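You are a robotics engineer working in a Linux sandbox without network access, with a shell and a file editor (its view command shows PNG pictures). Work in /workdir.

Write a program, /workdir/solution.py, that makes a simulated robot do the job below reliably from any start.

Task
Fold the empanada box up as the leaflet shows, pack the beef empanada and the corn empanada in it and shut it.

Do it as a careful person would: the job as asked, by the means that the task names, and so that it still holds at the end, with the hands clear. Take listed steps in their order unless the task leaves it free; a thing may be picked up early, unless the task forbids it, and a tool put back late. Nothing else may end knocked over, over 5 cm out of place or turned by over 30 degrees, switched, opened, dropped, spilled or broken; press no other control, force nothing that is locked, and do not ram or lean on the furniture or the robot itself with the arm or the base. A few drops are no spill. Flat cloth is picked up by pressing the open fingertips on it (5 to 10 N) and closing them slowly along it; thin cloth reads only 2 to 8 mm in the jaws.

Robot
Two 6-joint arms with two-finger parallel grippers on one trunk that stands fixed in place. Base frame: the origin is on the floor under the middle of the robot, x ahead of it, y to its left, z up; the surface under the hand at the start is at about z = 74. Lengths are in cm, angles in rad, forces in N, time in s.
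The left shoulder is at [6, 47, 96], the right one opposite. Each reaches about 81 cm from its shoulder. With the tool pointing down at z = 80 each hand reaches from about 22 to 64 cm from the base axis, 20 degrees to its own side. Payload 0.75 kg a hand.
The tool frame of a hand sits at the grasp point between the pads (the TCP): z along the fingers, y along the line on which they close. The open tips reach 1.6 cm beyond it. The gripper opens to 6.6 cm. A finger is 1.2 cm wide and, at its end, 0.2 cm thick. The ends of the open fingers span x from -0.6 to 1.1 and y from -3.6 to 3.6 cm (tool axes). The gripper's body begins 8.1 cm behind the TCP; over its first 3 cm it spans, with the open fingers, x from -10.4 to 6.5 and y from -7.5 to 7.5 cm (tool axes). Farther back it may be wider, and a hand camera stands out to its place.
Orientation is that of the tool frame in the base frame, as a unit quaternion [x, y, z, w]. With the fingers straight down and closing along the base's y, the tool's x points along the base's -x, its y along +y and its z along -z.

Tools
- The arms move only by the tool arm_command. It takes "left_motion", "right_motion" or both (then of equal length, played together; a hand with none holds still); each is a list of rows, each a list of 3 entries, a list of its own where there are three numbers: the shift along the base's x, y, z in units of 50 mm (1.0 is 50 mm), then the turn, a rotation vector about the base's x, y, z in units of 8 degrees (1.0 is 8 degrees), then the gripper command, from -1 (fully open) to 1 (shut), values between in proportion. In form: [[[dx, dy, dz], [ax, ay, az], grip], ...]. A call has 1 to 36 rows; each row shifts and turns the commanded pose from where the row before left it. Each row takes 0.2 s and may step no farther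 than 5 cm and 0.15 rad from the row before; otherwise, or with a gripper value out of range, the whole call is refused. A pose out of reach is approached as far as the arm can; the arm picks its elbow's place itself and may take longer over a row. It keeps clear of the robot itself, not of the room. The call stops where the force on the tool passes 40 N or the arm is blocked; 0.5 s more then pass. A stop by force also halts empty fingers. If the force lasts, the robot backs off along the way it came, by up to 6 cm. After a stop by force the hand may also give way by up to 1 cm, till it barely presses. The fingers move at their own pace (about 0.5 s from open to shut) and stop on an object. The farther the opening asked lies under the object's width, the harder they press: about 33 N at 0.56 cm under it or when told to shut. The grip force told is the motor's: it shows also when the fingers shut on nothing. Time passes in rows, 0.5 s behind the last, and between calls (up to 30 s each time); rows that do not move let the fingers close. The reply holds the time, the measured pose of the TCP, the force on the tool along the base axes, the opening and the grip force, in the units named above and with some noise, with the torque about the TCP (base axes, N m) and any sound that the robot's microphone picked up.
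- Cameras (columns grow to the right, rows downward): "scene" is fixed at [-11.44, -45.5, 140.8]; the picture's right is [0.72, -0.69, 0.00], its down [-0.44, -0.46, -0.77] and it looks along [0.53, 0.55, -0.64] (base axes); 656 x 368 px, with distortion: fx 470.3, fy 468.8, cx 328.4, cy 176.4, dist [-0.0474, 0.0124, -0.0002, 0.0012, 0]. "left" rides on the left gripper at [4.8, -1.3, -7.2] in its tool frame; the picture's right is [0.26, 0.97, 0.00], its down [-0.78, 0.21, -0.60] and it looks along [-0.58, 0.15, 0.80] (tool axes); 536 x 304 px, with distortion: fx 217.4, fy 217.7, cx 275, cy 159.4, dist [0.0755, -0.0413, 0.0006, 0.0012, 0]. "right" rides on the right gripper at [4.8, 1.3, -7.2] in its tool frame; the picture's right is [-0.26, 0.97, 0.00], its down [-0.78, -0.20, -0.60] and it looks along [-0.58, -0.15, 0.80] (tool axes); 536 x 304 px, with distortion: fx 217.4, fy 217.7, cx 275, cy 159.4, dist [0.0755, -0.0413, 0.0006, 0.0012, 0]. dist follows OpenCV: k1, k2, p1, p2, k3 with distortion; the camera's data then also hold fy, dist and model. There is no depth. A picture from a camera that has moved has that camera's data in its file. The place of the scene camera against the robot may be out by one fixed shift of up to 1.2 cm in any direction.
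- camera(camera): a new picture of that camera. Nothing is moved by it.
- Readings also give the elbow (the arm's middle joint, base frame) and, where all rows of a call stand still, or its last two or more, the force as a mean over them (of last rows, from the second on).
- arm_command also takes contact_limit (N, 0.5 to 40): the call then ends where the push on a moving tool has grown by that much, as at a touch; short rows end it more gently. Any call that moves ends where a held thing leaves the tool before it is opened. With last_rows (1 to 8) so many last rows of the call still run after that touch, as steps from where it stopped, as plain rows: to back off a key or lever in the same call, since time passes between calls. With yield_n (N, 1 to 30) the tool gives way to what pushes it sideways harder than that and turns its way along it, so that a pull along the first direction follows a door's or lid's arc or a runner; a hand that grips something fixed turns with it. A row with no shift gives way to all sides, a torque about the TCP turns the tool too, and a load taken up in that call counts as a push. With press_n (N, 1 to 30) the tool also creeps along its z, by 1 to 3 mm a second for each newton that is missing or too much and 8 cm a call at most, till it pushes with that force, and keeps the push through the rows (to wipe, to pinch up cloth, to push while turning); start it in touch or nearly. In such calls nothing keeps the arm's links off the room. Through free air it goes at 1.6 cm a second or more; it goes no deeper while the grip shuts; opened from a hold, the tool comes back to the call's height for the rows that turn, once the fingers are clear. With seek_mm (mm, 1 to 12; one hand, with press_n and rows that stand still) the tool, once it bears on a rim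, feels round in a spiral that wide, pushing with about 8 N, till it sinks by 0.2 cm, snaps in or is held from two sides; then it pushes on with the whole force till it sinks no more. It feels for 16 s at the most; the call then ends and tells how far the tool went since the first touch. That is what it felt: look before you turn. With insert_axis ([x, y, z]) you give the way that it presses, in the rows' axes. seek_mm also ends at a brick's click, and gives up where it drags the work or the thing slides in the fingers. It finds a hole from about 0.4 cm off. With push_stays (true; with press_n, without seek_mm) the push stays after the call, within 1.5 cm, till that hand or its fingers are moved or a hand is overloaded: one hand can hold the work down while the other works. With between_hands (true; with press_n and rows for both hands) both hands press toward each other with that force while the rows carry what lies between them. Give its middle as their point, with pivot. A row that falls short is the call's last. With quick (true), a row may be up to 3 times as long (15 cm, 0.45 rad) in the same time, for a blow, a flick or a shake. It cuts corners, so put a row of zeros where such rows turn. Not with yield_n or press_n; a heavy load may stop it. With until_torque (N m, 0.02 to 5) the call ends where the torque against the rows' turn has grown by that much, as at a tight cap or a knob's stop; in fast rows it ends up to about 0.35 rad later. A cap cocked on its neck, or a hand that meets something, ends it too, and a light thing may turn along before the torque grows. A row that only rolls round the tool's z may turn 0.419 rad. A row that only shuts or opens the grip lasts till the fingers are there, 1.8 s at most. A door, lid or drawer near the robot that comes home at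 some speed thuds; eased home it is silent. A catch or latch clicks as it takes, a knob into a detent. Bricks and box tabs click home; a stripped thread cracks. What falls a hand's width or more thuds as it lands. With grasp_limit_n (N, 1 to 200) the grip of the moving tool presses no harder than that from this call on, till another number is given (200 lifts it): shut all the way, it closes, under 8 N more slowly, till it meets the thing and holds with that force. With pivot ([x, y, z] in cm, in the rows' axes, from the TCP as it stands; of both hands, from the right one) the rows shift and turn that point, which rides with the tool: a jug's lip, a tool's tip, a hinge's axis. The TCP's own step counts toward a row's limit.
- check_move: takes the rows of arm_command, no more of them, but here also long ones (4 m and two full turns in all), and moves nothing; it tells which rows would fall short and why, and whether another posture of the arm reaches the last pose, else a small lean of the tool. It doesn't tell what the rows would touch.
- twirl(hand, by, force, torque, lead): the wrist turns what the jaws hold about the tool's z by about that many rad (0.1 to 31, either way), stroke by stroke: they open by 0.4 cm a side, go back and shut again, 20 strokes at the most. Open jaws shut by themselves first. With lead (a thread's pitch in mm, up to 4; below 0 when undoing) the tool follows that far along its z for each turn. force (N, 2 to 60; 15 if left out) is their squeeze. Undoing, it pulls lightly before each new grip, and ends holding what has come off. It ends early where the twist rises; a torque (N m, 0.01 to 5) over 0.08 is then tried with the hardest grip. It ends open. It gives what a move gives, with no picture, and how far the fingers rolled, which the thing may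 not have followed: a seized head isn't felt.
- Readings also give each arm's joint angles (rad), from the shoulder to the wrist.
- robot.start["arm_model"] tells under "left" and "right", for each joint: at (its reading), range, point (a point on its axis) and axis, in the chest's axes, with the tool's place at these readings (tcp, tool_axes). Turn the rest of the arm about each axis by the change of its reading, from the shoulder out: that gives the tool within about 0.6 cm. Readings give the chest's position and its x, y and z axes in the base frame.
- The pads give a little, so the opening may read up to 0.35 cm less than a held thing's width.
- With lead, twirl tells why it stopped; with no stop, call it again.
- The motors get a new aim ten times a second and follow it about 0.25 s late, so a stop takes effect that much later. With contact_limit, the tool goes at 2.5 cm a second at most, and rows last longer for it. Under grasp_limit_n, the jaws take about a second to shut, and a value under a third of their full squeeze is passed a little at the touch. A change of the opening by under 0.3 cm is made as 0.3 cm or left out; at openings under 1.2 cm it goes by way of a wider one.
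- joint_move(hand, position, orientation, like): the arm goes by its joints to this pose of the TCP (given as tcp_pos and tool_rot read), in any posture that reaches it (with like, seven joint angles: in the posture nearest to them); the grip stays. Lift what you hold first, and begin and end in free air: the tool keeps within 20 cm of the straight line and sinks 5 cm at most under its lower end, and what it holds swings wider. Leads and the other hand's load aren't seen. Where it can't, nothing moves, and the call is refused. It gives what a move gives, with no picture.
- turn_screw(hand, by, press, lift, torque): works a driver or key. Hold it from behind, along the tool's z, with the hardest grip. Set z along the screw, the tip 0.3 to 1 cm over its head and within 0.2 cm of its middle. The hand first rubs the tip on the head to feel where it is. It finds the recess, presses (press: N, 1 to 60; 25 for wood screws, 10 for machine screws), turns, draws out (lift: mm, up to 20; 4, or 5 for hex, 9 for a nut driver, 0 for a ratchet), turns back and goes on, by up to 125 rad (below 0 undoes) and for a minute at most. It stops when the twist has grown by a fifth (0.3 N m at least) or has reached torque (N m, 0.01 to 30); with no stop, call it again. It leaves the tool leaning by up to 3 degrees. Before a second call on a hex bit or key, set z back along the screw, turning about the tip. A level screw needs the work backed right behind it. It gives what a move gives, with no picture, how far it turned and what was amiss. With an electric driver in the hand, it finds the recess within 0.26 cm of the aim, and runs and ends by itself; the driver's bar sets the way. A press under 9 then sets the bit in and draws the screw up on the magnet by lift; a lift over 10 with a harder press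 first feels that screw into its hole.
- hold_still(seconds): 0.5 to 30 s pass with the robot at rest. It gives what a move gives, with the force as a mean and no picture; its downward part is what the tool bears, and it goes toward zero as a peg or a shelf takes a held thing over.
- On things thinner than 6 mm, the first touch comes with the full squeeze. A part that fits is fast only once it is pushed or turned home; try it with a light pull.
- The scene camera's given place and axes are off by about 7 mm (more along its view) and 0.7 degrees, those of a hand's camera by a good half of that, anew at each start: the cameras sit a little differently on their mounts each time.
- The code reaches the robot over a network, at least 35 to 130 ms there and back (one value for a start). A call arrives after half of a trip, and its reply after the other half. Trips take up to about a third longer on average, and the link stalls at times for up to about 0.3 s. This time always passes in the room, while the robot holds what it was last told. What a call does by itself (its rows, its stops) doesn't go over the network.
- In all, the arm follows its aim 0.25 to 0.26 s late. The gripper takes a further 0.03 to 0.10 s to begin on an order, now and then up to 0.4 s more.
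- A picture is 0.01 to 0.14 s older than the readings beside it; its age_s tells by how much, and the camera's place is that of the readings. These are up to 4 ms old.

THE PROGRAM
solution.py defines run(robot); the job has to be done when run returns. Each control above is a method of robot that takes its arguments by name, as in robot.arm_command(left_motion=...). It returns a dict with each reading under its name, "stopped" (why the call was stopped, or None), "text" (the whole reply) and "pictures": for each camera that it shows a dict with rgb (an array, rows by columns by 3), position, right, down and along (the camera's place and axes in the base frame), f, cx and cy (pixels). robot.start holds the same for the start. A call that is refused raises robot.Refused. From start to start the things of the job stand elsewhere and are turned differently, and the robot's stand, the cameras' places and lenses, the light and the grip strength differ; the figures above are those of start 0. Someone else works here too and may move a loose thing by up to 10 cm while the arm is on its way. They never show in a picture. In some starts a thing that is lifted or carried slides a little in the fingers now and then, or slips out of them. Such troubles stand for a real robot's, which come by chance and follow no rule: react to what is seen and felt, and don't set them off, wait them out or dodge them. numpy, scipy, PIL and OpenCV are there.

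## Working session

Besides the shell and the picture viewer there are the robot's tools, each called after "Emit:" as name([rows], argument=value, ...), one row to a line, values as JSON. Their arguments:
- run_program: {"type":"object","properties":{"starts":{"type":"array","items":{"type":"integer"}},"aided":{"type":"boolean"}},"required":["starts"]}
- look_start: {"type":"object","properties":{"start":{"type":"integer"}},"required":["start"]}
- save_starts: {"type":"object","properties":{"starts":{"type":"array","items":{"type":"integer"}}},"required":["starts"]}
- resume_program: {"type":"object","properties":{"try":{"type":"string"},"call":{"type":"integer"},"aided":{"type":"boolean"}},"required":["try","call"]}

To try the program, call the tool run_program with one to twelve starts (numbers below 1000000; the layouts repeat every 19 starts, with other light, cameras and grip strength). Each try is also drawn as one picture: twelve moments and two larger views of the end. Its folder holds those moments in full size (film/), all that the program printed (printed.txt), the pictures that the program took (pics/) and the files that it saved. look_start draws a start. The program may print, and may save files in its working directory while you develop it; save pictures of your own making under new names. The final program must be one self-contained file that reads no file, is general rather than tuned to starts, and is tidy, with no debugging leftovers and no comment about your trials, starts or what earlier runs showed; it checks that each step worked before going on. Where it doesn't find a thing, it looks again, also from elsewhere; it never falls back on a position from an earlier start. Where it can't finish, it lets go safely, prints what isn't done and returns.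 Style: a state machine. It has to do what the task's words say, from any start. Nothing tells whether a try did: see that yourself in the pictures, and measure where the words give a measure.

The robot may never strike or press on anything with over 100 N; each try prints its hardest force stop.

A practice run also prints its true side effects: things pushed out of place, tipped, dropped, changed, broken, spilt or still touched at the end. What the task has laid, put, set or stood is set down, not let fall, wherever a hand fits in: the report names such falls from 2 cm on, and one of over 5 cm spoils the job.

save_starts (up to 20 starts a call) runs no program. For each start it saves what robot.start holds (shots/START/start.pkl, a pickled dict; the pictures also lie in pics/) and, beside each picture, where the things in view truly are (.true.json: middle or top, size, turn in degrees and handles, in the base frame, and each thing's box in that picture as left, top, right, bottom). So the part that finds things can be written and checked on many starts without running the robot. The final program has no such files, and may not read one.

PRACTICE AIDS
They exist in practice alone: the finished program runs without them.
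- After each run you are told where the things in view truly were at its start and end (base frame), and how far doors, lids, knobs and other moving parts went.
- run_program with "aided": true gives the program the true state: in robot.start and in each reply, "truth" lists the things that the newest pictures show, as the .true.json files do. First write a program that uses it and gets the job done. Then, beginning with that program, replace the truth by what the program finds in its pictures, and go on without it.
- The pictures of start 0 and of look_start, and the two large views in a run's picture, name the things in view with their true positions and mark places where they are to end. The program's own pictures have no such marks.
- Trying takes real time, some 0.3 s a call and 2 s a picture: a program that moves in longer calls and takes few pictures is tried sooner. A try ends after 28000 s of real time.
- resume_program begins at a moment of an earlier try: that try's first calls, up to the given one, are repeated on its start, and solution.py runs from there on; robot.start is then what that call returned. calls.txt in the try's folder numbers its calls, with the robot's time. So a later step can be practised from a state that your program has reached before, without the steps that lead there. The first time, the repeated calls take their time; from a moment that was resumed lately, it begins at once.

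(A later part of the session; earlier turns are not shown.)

Emit:
run_program(starts=[66,70,57,58,60], aided=false)

```text
start 66: the program ran to its end; ended at 1543 s after 497 calls; force stops 0; side effects: none; picture: runs/089_start66/film.png
truly, at the start (base frame, cm): empanada box middle [37.9, 21.7, 74.1], turned 163.0 degrees; beef empanada middle [48.5, -19.5, 76.1], turned 9.0 degrees; empanada box inside top [37.8, 21.5, 74.3], turned 163.0 degrees; corn empanada middle [48.8, -29.5, 76.1], turned -6.0 degrees; empanada box back wall middle [35.0, 12.1, 74.1], turned to -0.0 degrees (shut 90.0, open 0.0); empanada box right back ear middle [25.1, 15.2, 74.1], turned to 0.0 degrees (shut 90.0, open 0.0); empanada box lid middle [32.3, 3.1, 74.1], turned to 0.0 degrees (shut 90.0, open 0.0); empanada box right side middle [27.9, 24.7, 74.1], turned to 0.0 degrees (shut 90.0, open 0.0); empanada box right lid wing middle [23.2, 5.6, 74.1], turned to 0.0 degrees (shut 90.0, open 0.0); empanada box left back ear middle [45.0, 9.2, 74.1], turned to 0.0 degrees (shut 90.0, open 0.0); empanada box lid flap middle [29.7, -5.4, 74.1], turned to 0.0 degrees (shut 90.0, open 0.0); empanada box left lid wing middle [41.2, 0.2, 74.1], turned to 0.0 degrees (shut 90.0, open 0.0); empanada box left side middle [47.8, 18.7, 74.1], turned to 0.0 degrees (shut 90.0, open 0.0); empanada box front wall middle [40.7, 31.2, 74.1], turned to -0.0 degrees (shut 90.0, open 0.0); empanada box right front ear middle [30.8, 34.4, 74.1], turned to -0.0 degrees (shut 90.0, open 0.0); serving board middle [48.6, -24.5, 74.4], turned 2.0 degrees
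truly, at the end (base frame, cm): empanada box back wall middle [35.5, 16.6, 76.4], turned to 89.7 degrees (shut 90.0, open 0.0); serving board middle [48.7, -24.5, 74.4], turned 2.0 degrees; empanada box lid middle [36.0, 9.5, 78.4], turned to 92.3 degrees (shut 90.0, open 0.0); empanada box left lid wing middle [28.6, 8.7, 76.7], turned to 95.9 degrees (shut 90.0, open 0.0); empanada box left side middle [27.9, 8.4, 76.4], turned to 89.3 degrees (shut 90.0, open 0.0); empanada box right side middle [44.2, 9.5, 76.4], turned to 89.4 degrees (shut 90.0, open 0.0)
truly, parts that move: empanada box back wall turns from 90 (shut) to 0 (open) degrees: -0 at the start, -2.7 to 90.6 on the way, 89.7 at the end; empanada box right back ear turns from 90 (shut) to 0 (open) degrees: 0 at the start, -3 to 150.8 on the way, 92.8 at the end; empanada box lid turns from 90 (shut) to 0 (open) degrees: 0 at the start, -0.1 to 97.7 on the way, 92.3 at the end; empanada box right side turns from 90 (shut) to 0 (open) degrees: 0 at the start, 0 to 136.9 on the way, 89.4 at the end; empanada box right lid wing turns from 90 (shut) to 0 (open) degrees: 0 at the start, 0 to 172 on the way, 95.8 at the end; empanada box left back ear turns from 90 (shut) to 0 (open) degrees: 0 at the start, -5 to 150.1 on the way, 89.5 at the end; empanada box lid flap turns from 90 (shut) to 0 (open) degrees: 0 at the start, 0 to 114.9 on the way, 87.9 at the end; empanada box left lid wing turns from 90 (shut) to 0 (open) degrees: 0 at the start, 0 to 172 on the way, 95.9 at the end
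The box is folded, packed and shut.

start 70: the program ran to its end; ended at 1655 s after 528 calls; force stops 0; side effects: none; picture: runs/089_start70/film.png
truly, at the start (base frame, cm): empanada box middle [36.5, 21.0, 74.1], turned 174.0 degrees; beef empanada middle [42.7, -19.6, 76.1], turned 0.0 degrees; empanada box inside top [36.5, 20.9, 74.3], turned 174.0 degrees; corn empanada middle [41.5, -29.6, 76.1], turned -15.0 degrees; empanada box back wall middle [35.4, 11.2, 74.1], turned to -0.0 degrees (shut 90.0, open 0.0); empanada box right back ear middle [25.1, 12.4, 74.1], turned to 0.0 degrees (shut 90.0, open 0.0); empanada box lid middle [34.3, 1.8, 74.1], turned to 0.0 degrees (shut 90.0, open 0.0); empanada box lid flap middle [33.3, -7.1, 74.1], turned to 0.0 degrees (shut 90.0, open 0.0); empanada box left back ear middle [45.7, 10.1, 74.1], turned to 0.0 degrees (shut 90.0, open 0.0); empanada box right lid wing middle [24.9, 2.6, 74.1], turned to 0.0 degrees (shut 90.0, open 0.0); empanada box right side middle [26.1, 22.2, 74.1], turned to 0.0 degrees (shut 90.0, open 0.0); empanada box left lid wing middle [43.6, 0.5, 74.1], turned to 0.0 degrees (shut 90.0, open 0.0); empanada box left side middle [46.8, 19.9, 74.1], turned to 0.0 degrees (shut 90.0, open 0.0); serving board middle [42.1, -24.6, 74.4], turned -7.0 degrees; empanada box front wall middle [37.6, 30.9, 74.1], turned to -0.0 degrees (shut 90.0, open 0.0); empanada box right front ear middle [27.3, 32.3, 74.1], turned to -0.0 degrees (shut 90.0, open 0.0)
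truly, at the end (base frame, cm): serving board middle [42.1, -24.6, 74.4], turned -7.0 degrees; empanada box left back ear middle [30.3, 16.9, 76.4], turned to 89.4 degrees (shut 90.0, open 0.0); empanada box back wall middle [35.9, 17.0, 76.4], turned to 88.4 degrees (shut 90.0, open 0.0); empanada box left lid wing middle [28.0, 10.1, 76.7], turned to 95.9 degrees (shut 90.0, open 0.0); empanada box lid middle [35.5, 9.9, 78.4], turned to 93.6 degrees (shut 90.0, open 0.0); empanada box left side middle [27.3, 9.7, 76.4], turned to 89.4 degrees (shut 90.0, open 0.0); empanada box right side middle [43.7, 8.8, 76.4], turned to 89.4 degrees (shut 90.0, open 0.0)
truly, parts that move: empanada box back wall turns from 90 (shut) to 0 (open) degrees: -0 at the start, -1.9 to 90.6 on the way, 88.4 at the end; empanada box right back ear turns from 90 (shut) to 0 (open) degrees: 0 at the start, -5 to 150.4 on the way, 90.9 at the end; empanada box lid turns from 90 (shut) to 0 (open) degrees: 0 at the start, -0.2 to 97.6 on the way, 93.6 at the end; empanada box lid flap turns from 90 (shut) to 0 (open) degrees: 0 at the start, -11.3 to 115.1 on the way, 86.2 at the end; empanada box left back ear turns from 90 (shut) to 0 (open) degrees: 0 at the start, -2.6 to 150 on the way, 89.4 at the end; empanada box right lid wing turns from 90 (shut) to 0 (open) degrees: 0 at the start, 0 to 172 on the way, 95.9 at the end; empanada box right side turns from 90 (shut) to 0 (open) degrees: 0 at the start, 0 to 137.9 on the way, 89.4 at the end; empanada box left lid wing turns from 90 (shut) to 0 (open) degrees: 0 at the start, 0 to 172 on the way, 95.9 at the end
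The box is folded, packed and shut.

start 57: the program ran to its end; ended at 1612 s after 515 calls; force stops 0; side effects: none; picture: runs/089_start57/film.png
truly, at the start (base frame, cm): empanada box middle [41.8, 21.8, 74.1], turned 164.0 degrees; beef empanada middle [34.4, -21.6, 76.1], turned 32.0 degrees; empanada box inside top [41.7, 21.7, 74.3], turned 164.0 degrees; corn empanada middle [38.7, -30.7, 76.1], turned 17.0 degrees; empanada box back wall middle [39.1, 12.3, 74.1], turned to -0.0 degrees (shut 90.0, open 0.0); empanada box lid middle [36.5, 3.3, 74.1], turned to 0.0 degrees (shut 90.0, open 0.0); empanada box right back ear middle [29.1, 15.2, 74.1], turned to 0.0 degrees (shut 90.0, open 0.0); empanada box right lid wing middle [27.3, 5.6, 74.1], turned to 0.0 degrees (shut 90.0, open 0.0); empanada box left lid wing middle [45.4, 0.4, 74.1], turned to 0.0 degrees (shut 90.0, open 0.0); empanada box lid flap middle [34.0, -5.3, 74.1], turned to 0.0 degrees (shut 90.0, open 0.0); empanada box right side middle [31.8, 24.7, 74.1], turned to 0.0 degrees (shut 90.0, open 0.0); empanada box left back ear middle [49.1, 9.5, 74.1], turned to 0.0 degrees (shut 90.0, open 0.0); serving board middle [36.5, -26.1, 74.4], turned 25.0 degrees; empanada box left side middle [51.8, 19.0, 74.1], turned to 0.0 degrees (shut 90.0, open 0.0); empanada box front wall middle [44.5, 31.4, 74.1], turned to -0.0 degrees (shut 90.0, open 0.0); empanada box right front ear middle [34.6, 34.5, 74.1], turned to -0.0 degrees (shut 90.0, open 0.0)
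truly, at the end (base frame, cm): serving board middle [36.6, -26.1, 74.4], turned 25.0 degrees; empanada box left back ear middle [29.2, 15.4, 76.4], turned to 89.4 degrees (shut 90.0, open 0.0); empanada box back wall middle [34.8, 15.7, 76.4], turned to 87.9 degrees (shut 90.0, open 0.0); empanada box lid middle [34.8, 8.7, 78.5], turned to 93.3 degrees (shut 90.0, open 0.0); empanada box left lid wing middle [27.2, 8.5, 76.8], turned to 96.2 degrees (shut 90.0, open 0.0); empanada box left side middle [26.6, 8.1, 76.4], turned to 89.3 degrees (shut 90.0, open 0.0); empanada box right side middle [42.9, 7.9, 76.4], turned to 89.3 degrees (shut 90.0, open 0.0); empanada box wall top middle [34.7, 0.6, 78.7], turned to 80.3 degrees (shut 90.0, open 0.0)
truly, parts that move: empanada box back wall turns from 90 (shut) to 0 (open) degrees: -0 at the start, -1.9 to 90.6 on the way, 87.9 at the end; empanada box lid turns from 90 (shut) to 0 (open) degrees: 0 at the start, -0.1 to 97.6 on the way, 93.3 at the end; empanada box right back ear turns from 90 (shut) to 0 (open) degrees: 0 at the start, -11.3 to 150 on the way, 90.3 at the end; empanada box right lid wing turns from 90 (shut) to 0 (open) degrees: 0 at the start, 0 to 172 on the way, 96.1 at the end; empanada box left lid wing turns from 90 (shut) to 0 (open) degrees: 0 at the start, 0 to 172 on the way, 96.2 at the end; empanada box lid flap turns from 90 (shut) to 0 (open) degrees: 0 at the start, 0 to 117.6 on the way, 86.5 at the end; empanada box right side turns from 90 (shut) to 0 (open) degrees: 0 at the start, 0 to 140.5 on the way, 89.3 at the end; empanada box left back ear turns from 90 (shut) to 0 (open) degrees: 0 at the start, -7.1 to 149.6 on the way, 89.4 at the end
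shut: the box is not where it was
The box is folded, packed and shut.

start 58: the program ran to its end; ended at 1852 s after 570 calls; force stops 0; side effects: beef empanada was dropped, not set down; beef empanada was let fall 5 cm into its place; picture: runs/089_start58/film.png
truly, at the start (base frame, cm): empanada box middle [42.9, 31.8, 74.1], turned 161.0 degrees; beef empanada middle [50.0, -16.2, 76.1], turned -113.0 degrees; empanada box inside top [42.8, 31.6, 74.3], turned 161.0 degrees; corn empanada middle [41.4, -11.1, 76.1], turned -128.0 degrees; empanada box back wall middle [39.7, 22.4, 74.1], turned to -0.0 degrees (shut 90.0, open 0.0); empanada box left side middle [52.7, 28.4, 74.1], turned to 0.0 degrees (shut 90.0, open 0.0); empanada box right side middle [33.0, 35.1, 74.1], turned to 0.0 degrees (shut 90.0, open 0.0); empanada box front wall middle [46.1, 41.2, 74.1], turned to -0.0 degrees (shut 90.0, open 0.0); empanada box left back ear middle [49.5, 19.1, 74.1], turned to 0.0 degrees (shut 90.0, open 0.0); empanada box right back ear middle [29.8, 25.8, 74.1], turned to 0.0 degrees (shut 90.0, open 0.0); empanada box wall top middle [46.9, 43.6, 74.1], turned to -0.0 degrees (shut 90.0, open 0.0); empanada box left front ear middle [56.0, 38.1, 74.1], turned to -0.0 degrees (shut 90.0, open 0.0); empanada box right front ear middle [36.3, 44.8, 74.1], turned to -0.0 degrees (shut 90.0, open 0.0); empanada box inner wall middle [47.7, 46.0, 74.1], turned to 0.0 degrees (shut 90.0, open 0.0); empanada box lid middle [36.6, 13.5, 74.1], turned to 0.0 degrees (shut 90.0, open 0.0); empanada box left lid wing middle [45.4, 10.2, 74.1], turned to 0.0 degrees (shut 90.0, open 0.0)
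truly, at the end (base frame, cm): empanada box back wall middle [34.1, 17.9, 76.4], turned to 88.5 degrees (shut 90.0, open 0.0); empanada box lid middle [33.8, 10.8, 78.3], turned to 94.1 degrees (shut 90.0, open 0.0); empanada box left lid wing middle [26.3, 10.8, 76.6], turned to 96.0 degrees (shut 90.0, open 0.0); empanada box left side middle [25.7, 10.4, 76.4], turned to 89.6 degrees (shut 90.0, open 0.0); serving board middle [45.7, -13.6, 74.4], turned -120.0 degrees; empanada box right side middle [42.0, 9.9, 76.4], turned to 89.5 degrees (shut 90.0, open 0.0); empanada box wall top middle [33.6, 2.8, 78.7], turned to 81.1 degrees (shut 90.0, open 0.0)
truly, parts that move: empanada box back wall turns from 90 (shut) to 0 (open) degrees: -0 at the start, -3.1 to 90.6 on the way, 88.5 at the end; empanada box left side turns from 90 (shut) to 0 (open) degrees: 0 at the start, -0.1 to 137.4 on the way, 89.6 at the end; empanada box right side turns from 90 (shut) to 0 (open) degrees: 0 at the start, 0 to 136.7 on the way, 89.5 at the end; empanada box front wall turns from 90 (shut) to 0 (open) degrees: -0 at the start, -0 to 91 on the way, 89.4 at the end; empanada box left back ear turns from 90 (shut) to 0 (open) degrees: 0 at the start, -4.2 to 146.2 on the way, 90.8 at the end; empanada box right back ear turns from 90 (shut) to 0 (open) degrees: 0 at the start, -2.7 to 150.7 on the way, 89.4 at the end; empanada box wall top turns from 90 (shut) to 0 (open) degrees: -0 at the start, -1.2 to 106.2 on the way, 81.1 at the end; empanada box left front ear turns from 90 (shut) to 0 (open) degrees: -0 at the start, -4 to 122.3 on the way, 89.6 at the end
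front: the box is not where it was
wings: the box is not where it was
pack: the empanada is not in the fingers
The box is folded, packed and shut.

start 60: the program ran to its end; ended at 2002 s after 633 calls; force stops 1, the hardest at 40 N; side effects: none; picture: runs/089_start60/film.png
truly, at the start (base frame, cm): empanada box middle [48.4, 34.2, 74.1], turned -9.0 degrees; beef empanada middle [48.0, -8.9, 76.1], turned -108.0 degrees; empanada box inside top [48.4, 34.4, 74.3], turned -9.0 degrees; corn empanada middle [39.0, -4.7, 76.1], turned -123.0 degrees; empanada box left side middle [38.0, 35.8, 74.1], turned to 0.0 degrees (shut 90.0, open 0.0); empanada box left back ear middle [39.5, 45.5, 74.1], turned to 0.0 degrees (shut 90.0, open 0.0); empanada box back wall middle [49.8, 44.1, 74.1], turned to -0.0 degrees (shut 90.0, open 0.0); serving board middle [43.5, -6.8, 74.4], turned -115.0 degrees; empanada box left front ear middle [36.6, 25.7, 74.1], turned to -0.0 degrees (shut 90.0, open 0.0); empanada box front wall middle [46.9, 24.4, 74.1], turned to -0.0 degrees (shut 90.0, open 0.0); empanada box left lid wing middle [42.0, 55.0, 74.1], turned to 0.0 degrees (shut 90.0, open 0.0); empanada box lid middle [51.2, 53.4, 74.1], turned to 0.0 degrees (shut 90.0, open 0.0); empanada box right side middle [58.7, 32.7, 74.1], turned to 0.0 degrees (shut 90.0, open 0.0); empanada box wall top middle [46.5, 21.9, 74.1], turned to -0.0 degrees (shut 90.0, open 0.0); empanada box right back ear middle [60.1, 42.5, 74.1], turned to 0.0 degrees (shut 90.0, open 0.0); empanada box inner wall middle [46.1, 19.3, 74.1], turned to 0.0 degrees (shut 90.0, open 0.0)
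truly, at the end (base frame, cm): empanada box middle [30.9, 18.1, 74.1], turned 1.0 degrees; empanada box back wall middle [30.7, 25.8, 76.4], turned to 87.3 degrees (shut 90.0, open 0.0); empanada box lid middle [30.9, 18.8, 78.5], turned to 94.1 degrees (shut 90.0, open 0.0); empanada box left lid wing middle [23.4, 18.4, 76.8], turned to 96.4 degrees (shut 90.0, open 0.0); empanada box left side middle [22.7, 17.9, 76.4], turned to 89.8 degrees (shut 90.0, open 0.0); empanada box right side middle [39.1, 18.3, 76.4], turned to 89.9 degrees (shut 90.0, open 0.0); empanada box wall top middle [31.1, 10.7, 78.7], turned to 80.5 degrees (shut 90.0, open 0.0); empanada box inner wall middle [31.0, 11.1, 76.5], turned to 98.4 degrees (shut 90.0, open 0.0); empanada box front wall middle [31.1, 10.4, 76.4], turned to 89.4 degrees (shut 90.0, open 0.0); serving board middle [43.5, -6.8, 74.4], turned -115.0 degrees
truly, parts that move: empanada box left side turns from 90 (shut) to 0 (open) degrees: 0 at the start, 0 to 136.4 on the way, 89.8 at the end; empanada box left back ear turns from 90 (shut) to 0 (open) degrees: 0 at the start, -2.4 to 150.5 on the way, 89.4 at the end; empanada box back wall turns from 90 (shut) to 0 (open) degrees: -0 at the start, -2.3 to 90.5 on the way, 87.3 at the end; empanada box left front ear turns from 90 (shut) to 0 (open) degrees: -0 at the start, -2.6 to 122.3 on the way, 89.6 at the end; empanada box front wall turns from 90 (shut) to 0 (open) degrees: -0 at the start, -0 to 90.5 on the way, 89.4 at the end; empanada box left lid wing turns from 90 (shut) to 0 (open) degrees: 0 at the start, 0 to 172 on the way, 96.4 at the end; empanada box lid turns from 90 (shut) to 0 (open) degrees: 0 at the start, 0 to 101.8 on the way, 94.1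 at the end; empanada box right side turns from 90 (shut) to 0 (open) degrees: 0 at the start, 0 to 137.4 on the way, 89.9 at the end
sides: a move fell short
sides: stopped in row 24 (right hand): the force on the tool passed its limit at 40 N (the readings are from after the stop); the commanded pose is now the measured one
The box is folded, packed and shut.
```

```bash
cd /workdir; cmp solution.py solution_v4.py && echo v4; sort -k2 -n /tmp/memlog.txt | tail -1; cat src/i_pack.py; tail -75 runs/089_start58/calls.txt | awk '{printf "%s %s %s | ", $1,$2,$4}'; echo; ls runs/089_start58/pics | tail -40 | tr '\n' ' '
```

```text
v4
00:11:34 1942


# ---------------------------------------------------------------- packing

PASTRY_HALF, PASTRY_WAIST = vec(4.7, 2.2), 1.1
BOARD_TOP, FLOOR_TOP = 0.8, 2 * HALF
TRAY_HALF = vec(8.0, 7.5)
PASTRY_GRIP, OVER_BOARD, OVER_WALLS = 4.0, 4.4, 6.3


def in_tray(rig, pose):
    return beyond_rectangle(pose, rig.belief.pose, TRAY_HALF) < 0


def carry_height(rig, points):
    """How high above the table the underside of an empanada is carried, which is no higher than need be."""
    return np.interp(beyond_rectangle(points, rig.belief.pose, TRAY_HALF).min(), (3.5, 7.5), (OVER_WALLS, OVER_BOARD))


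def support(rig, pose):
    """How high above the table a thing rests there."""
    if in_tray(rig, pose):
        return FLOOR_TOP
    return BOARD_TOP * (rig.room.board is not None and beyond_rectangle(pose, rig.room.board, BOARD_HALF) < 0)


def find_pastries(rig, view):
    """Poses (x, y, yaw) of the empanadas in a view, each with its crimped rim toward its y; the browner beef first."""
    R, eye = rig.belief.camera(view)
    found = []
    for contour in cv2.findContours(view.pastry, cv2.RETR_EXTERNAL, cv2.CHAIN_APPROX_NONE)[0]:
        rays, height = view.rays(contour[:, 0], R), BOARD_TOP
        if len(rays) < 30 or rays[:, 2].max() > -0.2:
            continue
        for _ in range(2):
            rim = (eye + rays * (TABLE + height + PASTRY_WAIST - eye[2]) / rays[:, 2:])[:, :2]
            moments = cv2.moments(cv2.convexHull(rim.astype(np.float32)))
            yaw = 0.5 * np.arctan2(2 * moments['mu11'], moments['mu20'] - moments['mu02'])
            axes = turn_z(yaw)[:2, :2]
            low, high = (rim @ axes).min(0), (rim @ axes).max(0)
            bulk = vec(moments['m10'], moments['m01']) @ axes[:, 1] - moments['m00'] * (low + high)[1] / 2
            pose = vec(*axes @ (low + high) / 2, yaw + np.pi * (bulk > 0))
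            height = support(rig, pose)
        if (np.abs(high - low - 2 * PASTRY_HALF) < (2.4, 1.7)).all() and rig.room.inside_table(pose) > 0:
            inside = cv2.drawContours(np.zeros_like(view.pastry), [contour], 0, 1, -1) > 0
            found.append((np.median(view.pink[inside]), pose))
    return [pose for _, pose in sorted(found, key=lambda pair: -pair[0])]


def well_packed(rig, pose):
    """Whether an empanada lies in the tray clear of where the wings and the flap come down."""
    x, y, _ = rig.on_box(placed(pose, vec([[4.5, 0, 0], [-4.5, 0, 0], [0, 2.1, 0], [0, -2.1, 0]]))).T
    return np.abs(x).max() < 6.8 and y.min() > -5.8 and y.max() < 7.2


class Pack:
    """The right hand takes an empanada by its flanks and sets it down in one half of the tray.

    A way is the tool's lean along the empanada and across it, its side, and the empanada's place and turn in the tray.
    A lean across that lifts a finger over the low rim holds worst.
    """

    name, home, outcome, watched = 'empanada', Shut.home, {}, None
    BESIDE, BEHIND, CLEAR, SIGHT = 3.2, 0.6, 0.15, TIP + vec(-2, 0, 9)

    def __init__(self, rig, pastry, halves):
        self.pastry, self.height = pastry, support(rig, pastry)
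        ways = [(lean, roll, side, half, end) for lean in (0, 12, -12, 22, -22, 32, -32) for roll in (0, 8, -8, 15, -15)
                for side in (1, -1) for half in halves for end in (1, -1) if half * end * roll <= 0]
        picks = Poses([tool_keys([(*self.grip(way), TIP, OPEN), (*self.grip(way, 6), TIP, OPEN),
                                  (*self.grip(way), self.SIGHT, OPEN)]) for way in ways])
        places = Poses([tool_keys([(*self.place(way, lift), TIP, OPEN) for lift in (0, 6)]) for way in ways])
        origin, axes = self.frame()
        q = rig.belief.joints('right', origin + picks.p @ axes.T, axes @ picks.R, sag=False)
        balls, card = origin + picks.balls @ axes.T, cKDTree(standing_points(rig.belief.angles))
        body = np.concatenate([rig.clearance(balls), card.query(places.balls)[0]], 1)[:, :, BODY] - RADII[BODY]
        fingers = card.query(rig.on_box(balls))[0] - RADII
        self.ease = np.min([(joint_margin(q).min(1) + 0.01) / 0.07, body.min((1, 2)) / 2, fingers.min((1, 2)) + 0.7], 0)
        self.ways, self.places = ways, places
        self.liking = -vec([abs(way[0]) / 300 + abs(way[1]) / 30 + 0.25 * (way[1] > 0) for way in ways])

    def grip(self, way, lift=0.0):
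        """The fingertips' place and the tool's axes in the empanada's own frame."""
        lean, roll = rad(way[:2])
        return ((self.CLEAR + 0.5 * abs(np.sin(lean)) + 2.1 * abs(np.sin(roll)) + lift) * UP,
                turn(roll * EX) @ tool_axes(leaning(EX, way[0]), way[2] * EY))

    def place(self, way, lift=0.0):
        point, R = self.grip(way, lift)
        return point + vec(way[3] * self.BESIDE, self.BEHIND, FLOOR_TOP), turn_z(way[4] * np.pi / 2) @ R

    def stance(self, rig, pose, least=0.0):
        """The best (score, hand, way, no hold) with the box at `pose`; None if all score under `least`."""
        ways = np.flatnonzero(self.ease > least)
        if len(ways) == 0 or abs(wrap(pose[2])) > rad(65):
            return None
        score = np.minimum(np.minimum(self.ease[ways], 1), self.places.comfort(rig, 'right', pose, among=ways))
        best = np.where(score > least, score + self.liking[ways], -np.inf).argmax()
        return (score[best], 'right', self.ways[ways[best]], None) if score[best] > least else None

    def frame(self):
        origin, axes = on_table(self.pastry)
        return origin + self.height * UP, axes

    def take(self, rig, arm, way):
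        """Look at the empanada from just above, and grip it gently."""
        (origin, axes), (point, R) = self.frame(), self.grip(way)
        rig.travel(arm, origin + axes @ (point - R @ self.SIGHT), axes @ R)
        seen = [pose for pose in find_pastries(rig, rig.view(arm.hand)) if norm((pose - self.pastry)[:2]) < 3]
        if not seen or abs(wrap(2 * (seen[0][2] - self.pastry[2]))) > 0.8:
            raise Moved('the empanada is not where it was')
        self.pastry = vec(*seen[0][:2], self.pastry[2] + wrap(2 * (seen[0][2] - self.pastry[2])) / 2)
        rig.play(Path(arm, *self.frame()).to(*self.grip(way, 5), TIP).to(*self.grip(way, 3), step=0.8))
        if rig.wary:
            self.check_place(rig, rig.view(arm.hand))
        self.touch_down(rig, arm, way)
        rig.squeeze = PASTRY_GRIP
        rig.play(Path(arm, *self.frame()).to(*self.grip(way), gap=0, rows=3).to(rows=7))
        self.check_hold(arm)
        lift = carry_height(rig, placed(self.pastry, ring(PASTRY_HALF, 3))) - self.height
        rig.play(Path(arm, *self.frame()).to(*self.grip(way, lift), step=0.8), holding=True)

    def touch_down(self, rig, arm, way):
        """Feel with the open fingertips for the level that the empanada lies on, so that they take its low rim too."""
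        opened = abs(way[1]) / 45  # the lower finger of a leaning hand sinks as it opens
        rig.play(Path(arm, *self.frame()).to(*self.grip(way, opened + 0.9), step=0.8).to(rows=2))
        trail = rig.miss(arm)[2]
        rig.play(Path(arm, *self.frame()).to(*self.grip(way, opened - self.CLEAR), push=-6 * UP, step=0.25).to(rows=1))
        rig.feel_on(arm, -UP, -trail, steps=6)
        self.height += np.clip(arm.felt[2] + rig.miss(arm)[2] - trail, -1.8, 0.6)
        rig.play(Path(arm, *self.frame()).to(*self.grip(way, opened), push=ZERO, rows=2))

    def check_place(self, rig, view):
        """See that the empanada still lies between the fingers, so that neither comes down on it."""
        points = placed(self.pastry, ring(0.55 * PASTRY_HALF) + (self.height + PASTRY_WAIST) * UP)
        pixels = view.project(points, *rig.belief.camera(view))[0]
        shown = view.sample(view.covered.astype(np.float32), pixels) == 0
        if shown.sum() > 8 and view.sample(view.pastry.astype(np.float32), pixels[shown]).mean() < 0.7:
            raise Moved('the empanada is not between the fingers')

    @staticmethod
    def check_hold(arm):
        if not 2.5 < arm.opening < 5.8:
            raise Trouble('the empanada is not in the fingers')

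    def swing(self, rig, arm, way, frame, point, R):
        """Carry the empanada to a pose in a frame, its underside at the carrying height."""
        goal = rig.belief.joints(arm.hand, frame[0] + frame[1] @ (point - R @ TIP), frame[1] @ R)
        point, R = self.grip(way)
        underside, path = (ring(PASTRY_HALF, 3) - point) @ R + TIP, Path(arm)
        for q in np.linspace(arm.aim_q, goal, 3 + int(np.abs((goal - arm.aim_q) * [28, 28, 22, 12, 12, 10]).max()))[1:]:
            p, R = rig.belief.tool(arm.hand, q)
            points = p + underside @ R.T
            path.put(p + R @ TIP + (TABLE + carry_height(rig, points) - points[:, 2].min()) * UP, R)
        rig.play(path.to(rows=2), holding=True)
        self.check_hold(arm)

    def set_down(self, rig, arm, way, frame, pose):
        path = Path(arm, *frame).to(*pose(way, OVER_WALLS - FLOOR_TOP)).to(*pose(way, 0.8), step=0.8)
        rig.play(path.to(*pose(way, -0.1), step=0.3).to(rows=2), holding=True)
        rig.play(Path(arm).to(gap=min(arm.opening + 1.2, OPEN), rows=4))
        rig.play(Path(arm, *frame).to(*pose(way, 7), step=1.0).to(gap=OPEN))
        rig.squeeze = FULL_SQUEEZE

    def run(self, rig, hand, way, hold):
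        arm = rig.arms[hand]
        park(rig, rig.arms[OTHER[hand]])
        self.take(rig, arm, way)
        try:
            self.swing(rig, arm, way, on_table(rig.belief.pose), *self.place(way, OVER_WALLS - FLOOR_TOP))
            check_box(rig, arm)
        except Trouble:
            self.check_hold(arm)
            self.swing(rig, arm, way, self.frame(), *self.grip(way, OVER_WALLS - self.height))
            self.set_down(rig, arm, way, self.frame(), self.grip)
            raise
        self.set_down(rig, arm, way, on_table(rig.belief.pose), self.place)
496 1635.2 camera | 497 1639.4 arm_command | 498 1643.8 arm_command | 499 1647.9 arm_command | 500 1655.7 arm_command | 501 1657.9 arm_command | 502 1659.3 arm_command | 503 1664.9 arm_command | 504 1668.7 arm_command | 505 1668.8 camera | 506 1669.0 camera | 507 1677.2 arm_command | 508 1680.8 arm_command | 509 1680.9 camera | 510 1687.7 arm_command | 511 1687.8 camera | 512 1689.5 arm_command | 513 1689.6 camera | 514 1691.3 arm_command | 515 1693.1 arm_command | 516 1694.3 arm_command | 517 1698.5 arm_command | 518 1700.1 arm_command | 519 1705.7 arm_command | 520 1708.5 arm_command | 521 1713.6 arm_command | 522 1714.4 joint_move | 523 1715.4 arm_command | 524 1720.7 arm_command | 525 1721.5 joint_move | 526 1722.5 arm_command | 527 1722.6 camera | 528 1722.8 camera | 529 1727.8 arm_command | 530 1732.9 arm_command | 531 1733.0 camera | 532 1735.0 arm_command | 533 1735.2 camera | 534 1742.5 arm_command | 535 1742.6 camera | 536 1744.5 arm_command | 537 1744.6 camera | 538 1746.3 arm_command | 539 1748.1 arm_command | 540 1749.1 arm_command | 541 1751.7 arm_command | 542 1753.3 arm_command | 543 1758.7 arm_command | 544 1758.8 camera | 545 1759.0 camera | 546 1762.5 arm_command | 547 1764.2 arm_command | 548 1766.8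 arm_command | 549 1771.4 arm_command | 550 1771.5 camera | 551 1779.2 arm_command | 552 1779.3 camera | 553 1781.7 arm_command | 554 1785.1 arm_command | 555 1785.2 camera | 556 1792.8 arm_command | 557 1794.6 arm_command | 558 1798.0 arm_command | 559 1799.4 arm_command | 560 1802.6 arm_command | 561 1804.0 arm_command | 562 1824.6 hold_still | 563 1826.8 arm_command | 564 1830.5 arm_command | 565 1831.9 arm_command | 566 1837.2 arm_command | 567 1842.5 arm_command | 568 1842.5 camera | 569 1842.8 camera | 570 1852.2 arm_command | 
534_scene.json 534_scene.png 538_scene.json 538_scene.png 547_left.json 547_left.png 548_scene.json 548_scene.png 551_right.json 551_right.png 553_right.json 553_right.png 555_right.json 555_right.png 569_left.json 569_left.png 570_scene.json 570_scene.png 573_right.json 573_right.png 575_right.json 575_right.png 577_right.json 577_right.png 579_right.json 579_right.png 586_right.json 586_right.png 587_scene.json 587_scene.png 592_right.json 592_right.png 594_scene.json 594_scene.png 597_scene.json 597_scene.png 610_left.json 610_left.png 611_scene.json 611_scene.png 
```

View /workdir/runs/089_start58/film.png

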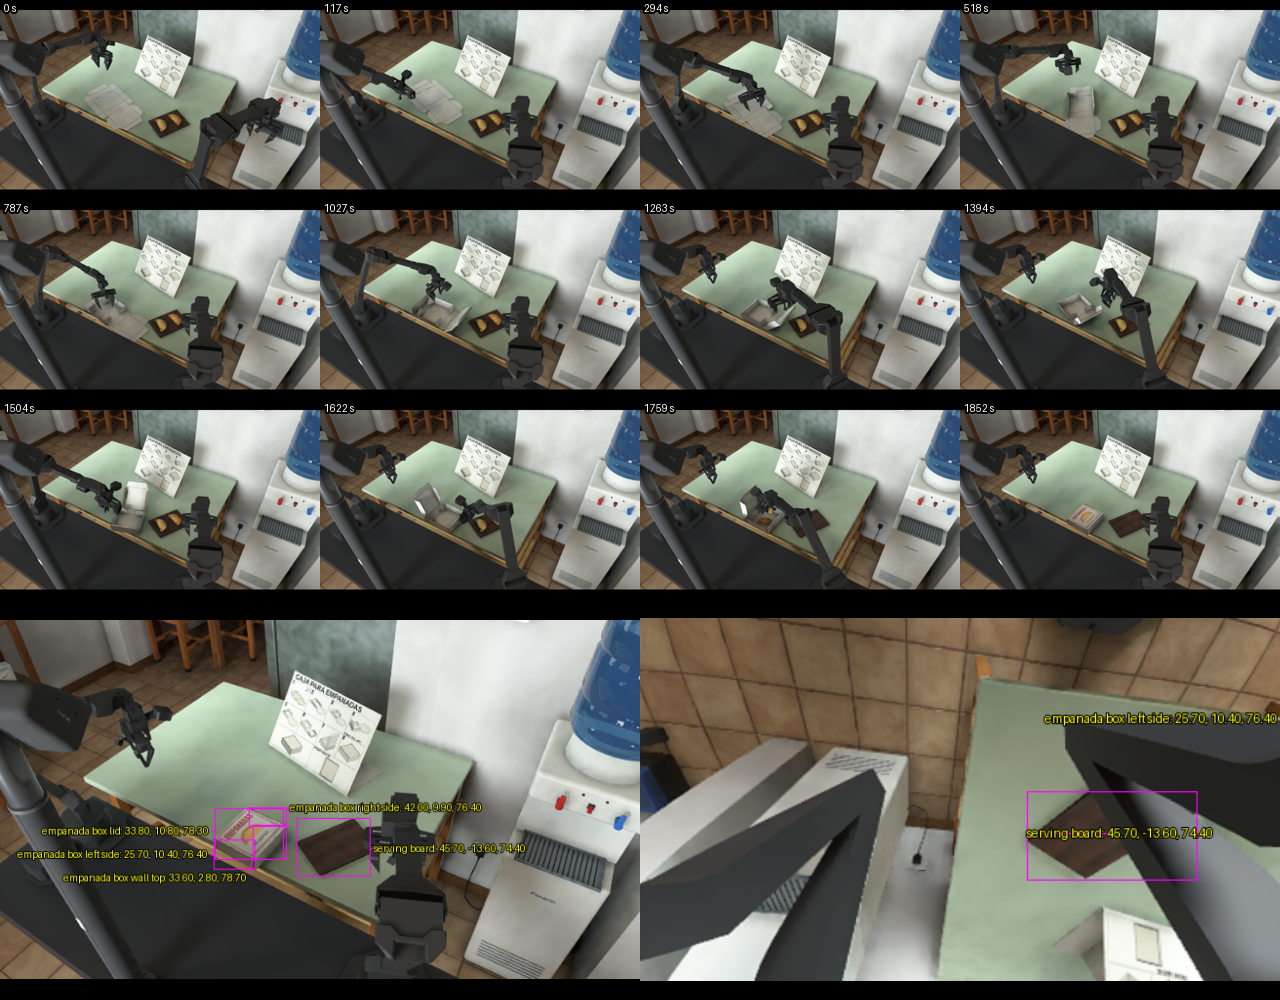

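```bash
cd /workdir; python3 mont.py 089_start58 '5(5[135]|69|7[03579]|8[67]|92)_' 4 0.85 2>&1 | tail -2; sed -n 505,534p runs/089_start58/calls.txt | cut -c1-160 | head -5; cat runs/089_start58/printed.txt; cat src/j_main.py
```

```text
           ~~~~~~~~~~~~~~~^^^^^^^^^^^^^^^^^^^^^^^^^^^^^^^^^^^^^^^
ValueError: need at least one array to concatenate
505 1668.8 s camera
506 1669.0 s camera
507 1677.2 s arm_command
508 1680.8 s arm_command
509 1680.9 s camera
front: the box is not where it was
wings: the box is not where it was
pack: the empanada is not in the fingers
The box is folded, packed and shut.


# ---------------------------------------------------------------- the job, state by state

class GiveUp(Exception):
    """A step has failed too often."""


class OutOfReach(Trouble):
    """There is no place for the box at which the hands can do a step."""


def let_go(rig):
    """Take the load off both hands, open them, and draw them back out of the box."""
    for arm in sorted(rig.arms.values(), key=lambda arm: arm.push[2], reverse=True):
        gap = min(max(arm.gap, arm.opening + 2.0), OPEN) if arm.opening > 0.08 else arm.gap
        for way in (-arm.aim()[1][:, 2], UP) if norm(arm.aim()[0] - PARKED[arm.hand]) > 3 else ():
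            try:
                rig.play(Path(arm).to(gap=gap, push=ZERO, rows=3).by(6 * way, step=1.0))
                break
            except Trouble:
                continue
    rig.squeeze = FULL_SQUEEZE
    for _ in range(2):
        for arm in rig.arms.values():
            try:
                park(rig, arm)
            except Trouble:
                continue


class Packer:
    """The state machine. Each state does one piece of work, or finds that none is left, and names the next state."""

    WORK = {'survey': 'find the box', 'sides': 'fold up the sides', 'ears': 'fold in the ears',
            'front': 'lock the front wall', 'lid': 'lift the lid', 'wings': 'fold the wings',
            'flap': 'fold the flap', 'back': 'raise the back wall', 'pack': 'pack the empanadas',
            'shut': 'shut the box'}
    MOST_TRIES, MOST_TROUBLES, GOOD_ENOUGH = 5, 8, 0.55

    def __init__(self, robot):
        self.rig, self.state = Rig(robot), 'survey'
        self.tries, self.troubles, self.started = Counter(), Counter(), set()
        self.doubtful, self.other_shape, self.packed = None, {}, []

    def run(self):
        while self.state != 'done':
            try:
                self.state = self.step()
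            except (Trouble, GiveUp, self.rig.robot.Refused) as trouble:
                print(f'{self.state}: {trouble}')
                let_go(self.rig)
                self.troubles[self.state] += 0.5 if isinstance(trouble, Moved) else 1
                if isinstance(trouble, GiveUp) or self.troubles[self.state] >= self.MOST_TROUBLES:
                    left = list(self.WORK)[list(self.WORK).index(self.state):]
                    print('Not done:', ', '.join(self.WORK[state] for state in left))
                    return
                self.doubtful = (self.doubtful or []) if self.state != 'survey' else None
                self.rig.wary = not isinstance(trouble, Moved)
        park(self.rig, *self.rig.arms.values())
        print('The box is folded, packed and shut.')

    def step(self):
        self.look_again()
        return getattr(self, self.state)()

    def look_again(self):
        """Look at the box, if anything has happened to it; if it is lost, the last step may have ended otherwise."""
        if self.doubtful is None:
            return
        belief, before = self.rig.belief, self.rig.belief.pose
        try:
            inspect(self.rig, self.doubtful)
        except Lost:
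            shape, self.other_shape = self.other_shape, {name: belief.angle(name) for name in self.other_shape}
            belief.expect_angles(shape)
            raise
        self.rig.wary |= norm(belief.pose - before) > 1.5
        self.doubtful, self.other_shape = None, {}

    def short_of(self, name, degrees):
        """Whether a hinge is still short of an angle; a little less will do after each try."""
        return self.rig.belief.angle(name) < degrees - 3 * self.tries[name]

    def choose(self, jobs, also, needed):
        """The job that is easiest now, with its stance; first moves the box if none is easy enough."""
        rig = self.rig

        def best(pose, least=0.0):
            options = [(*stance, job) for job in jobs for stance in [job.stance(rig, pose, least)] if stance]
            return max(options, default=(0,),
                       key=lambda option: option[0] - 0.2 * len(rig.setbacks[type(option[-1]), option[-1].name]))

        def suits(pose, least):
            score = best(pose, least)[0]
            return min(score, 0.5 + 0.5 * (also.stance(rig, pose) or (0,))[0]) if score and also else score

        for _ in range(4):
            score = best(rig.belief.pose)[0]
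            move = score < self.GOOD_ENOUGH and plan_move(rig, suits, score + 0.15 * (score > 0), jobs[0].home)
            if not move:
                break
            self.doubtful = []
            move_box(rig, *move)
            self.look_again()
            for arm in rig.arms.values():
                if not arm.calibrated:  # the box was too far away for it
                    calibrate(rig, arm)
        score, *stance = best(rig.belief.pose)
        if score <= needed:
            raise OutOfReach(f'the hands cannot get at the {jobs[0].name}')
        return stance

    def do(self, *jobs, also=None, needed=0.0):
        *stance, job = self.choose(jobs, also, needed)
        if self.tries[job.name] >= self.MOST_TRIES:
            raise GiveUp(f'the {job.name} does not come right')
        before, self.other_shape = {name: self.rig.belief.angle(name) for name in job.outcome}, job.outcome
        try:
            job.run(self.rig, *stance)
        except NoWay:
            self.rig.dead_ends.append((job.name, *stance[:2], self.rig.belief.pose))
            raise
        except Trouble as trouble:
            self.rig.setbacks[type(job), job.name] += [] if isinstance(trouble, Moved) else [stance]
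            raise
        finally:
            self.doubtful = job.watched
        self.tries[job.name] += 1
        self.rig.setbacks[type(job), job.name].append(stance)  # should it be needed again, this way has not done it
        self.troubles.clear()
        self.rig.wary, self.other_shape = True, before
        self.look_again()
        return job

    def survey(self):
        survey(self.rig)
        return 'sides'

    def sides(self):
        angles = self.rig.belief.angles
        jobs = [Fold('side' + end, angles) for end in '+-' if end in self.started and self.short_of('side' + end, 77)]
        jobs += [SideStart(ear + end, angles) for end in '+-' if end not in self.started
                 for ear in ('back ear', 'front ear')]
        if not jobs:
            self.tries -= Counter({name: self.MOST_TRIES for name in NAMES if 'ear' in name})
            return 'ears'
        job = self.do(*jobs)
        if isinstance(job, SideStart):
            self.started.add(job.name[-1])
        elif self.rig.belief.angle(job.name) < 20:
            self.started.remove(job.name[-1])
        return 'sides'

    def ears(self):
        jobs = [Ear(ear + end, self.rig.belief.angles) for ear, least in (('front ear', 62), ('back ear', 81))
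                for end in '+-' if self.short_of(ear + end, least)]
        if not jobs:
            return 'front'
        self.do(*jobs)
        return 'ears'

    def front(self):
        belief = self.rig.belief
        front, curl = belief.angle('front'), belief.angle('top') + belief.angle('inner')
        if front > 80 and curl > 160:
            belief.expect_angles(FrontRoll.LATCHED, 0.5)
            return 'lid'
        creased = 'top' in self.started and front + curl > (125 if front > 40 else 70)
        kinked = curl > 30 and front + curl > 50
        job = (FrontRoll if creased else TopRecrease if kinked else TopCrease)(belief.angles)
        try:
            self.do(job, needed=0.0 if self.lid_is_up() else 0.2)
            self.started = self.started - {'top'} if creased else self.started | {'top'}
        except OutOfReach:
            if self.lid() == 'wings':  # with its lid up the box is shorter and can go nearer to the other hand
                raise
        return 'front'

    def lid_is_up(self):
        return self.rig.belief.angle('back') + self.rig.belief.angle('lid') > 30

    def lid(self):
        if self.lid_is_up():
            return 'wings'
        self.do(LidLift(self.rig.belief.angles))
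        return 'lid'

    def wings(self):
        jobs = [(WingTwist if self.rig.belief.angle(name) < 55 else WingPinch)(name, self.rig.belief.angles)
                for name in ('wing+', 'wing-') if self.short_of(name, 90)]
        if not jobs:
            return 'flap'
        self.do(*jobs)
        return 'wings'

    def flap(self):
        self.do(FlapTwist(self.rig.belief.angles))
        return 'flap' if self.short_of('back', 12) else 'back'

    def back(self):
        self.do(BackWall(self.rig.belief.angles))
        return 'back' if self.short_of('back', 30) else 'pack'

    def loose_pastry(self):
        """An empanada that is not in the tray yet."""
        rig = self.rig
        board = [] if rig.room.board is None else [rig.room.board]
        for spot in (*board, *LOOKOUTS['right'], rig.belief.pose - (0, 12, 0)):
            view = look_down(rig, rig.right, spot)
            if board:
                pose, score = locate_board(rig.belief, [view], board[0], (12, 12, 0.5))
                rig.room.board = pose if score > 0.55 else rig.room.board
            for pose in find_pastries(rig, view):
                if not in_tray(rig, pose):
                    return pose
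        raise Trouble('no empanada was found')

    def pack(self):
        rig = self.rig
        if self.tries['empanada'] or self.troubles['pack']:
            view = look_down(rig, rig.right, rig.belief.pose)
            self.packed = [pose for pose in find_pastries(rig, view) if in_tray(rig, pose)]
        good = [pose for pose in self.packed if well_packed(rig, pose)]
        if len(good) == 2:
            return 'shut'
        askew = [pose for pose in self.packed if not well_packed(rig, pose)]
        pastry = askew[0] if askew else self.loose_pastry()
        taken = [np.sign(rig.on_box(vec(*pose[:2], TABLE))[0]) for pose in good + askew[1:]]
        job = Pack(rig, pastry, [half for half in (1, -1) if half not in taken])
        if askew and not job.stance(rig, rig.belief.pose):
            if len(self.packed) == 2:
                return 'shut'
            job = Pack(rig, self.loose_pastry(), [-np.sign(rig.on_box(vec(*pastry[:2], TABLE))[0])])
        self.do(job, also=Shut(rig.belief.angles))
        return 'pack'

    def shut(self):
        self.do(Shut(self.rig.belief.angles))
        back, lid = self.rig.belief.angle('back'), self.rig.belief.angle('lid')
        return 'done' if back > 76 and back + lid > 173 else 'shut'


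def run(robot):
    Packer(robot).run()
```

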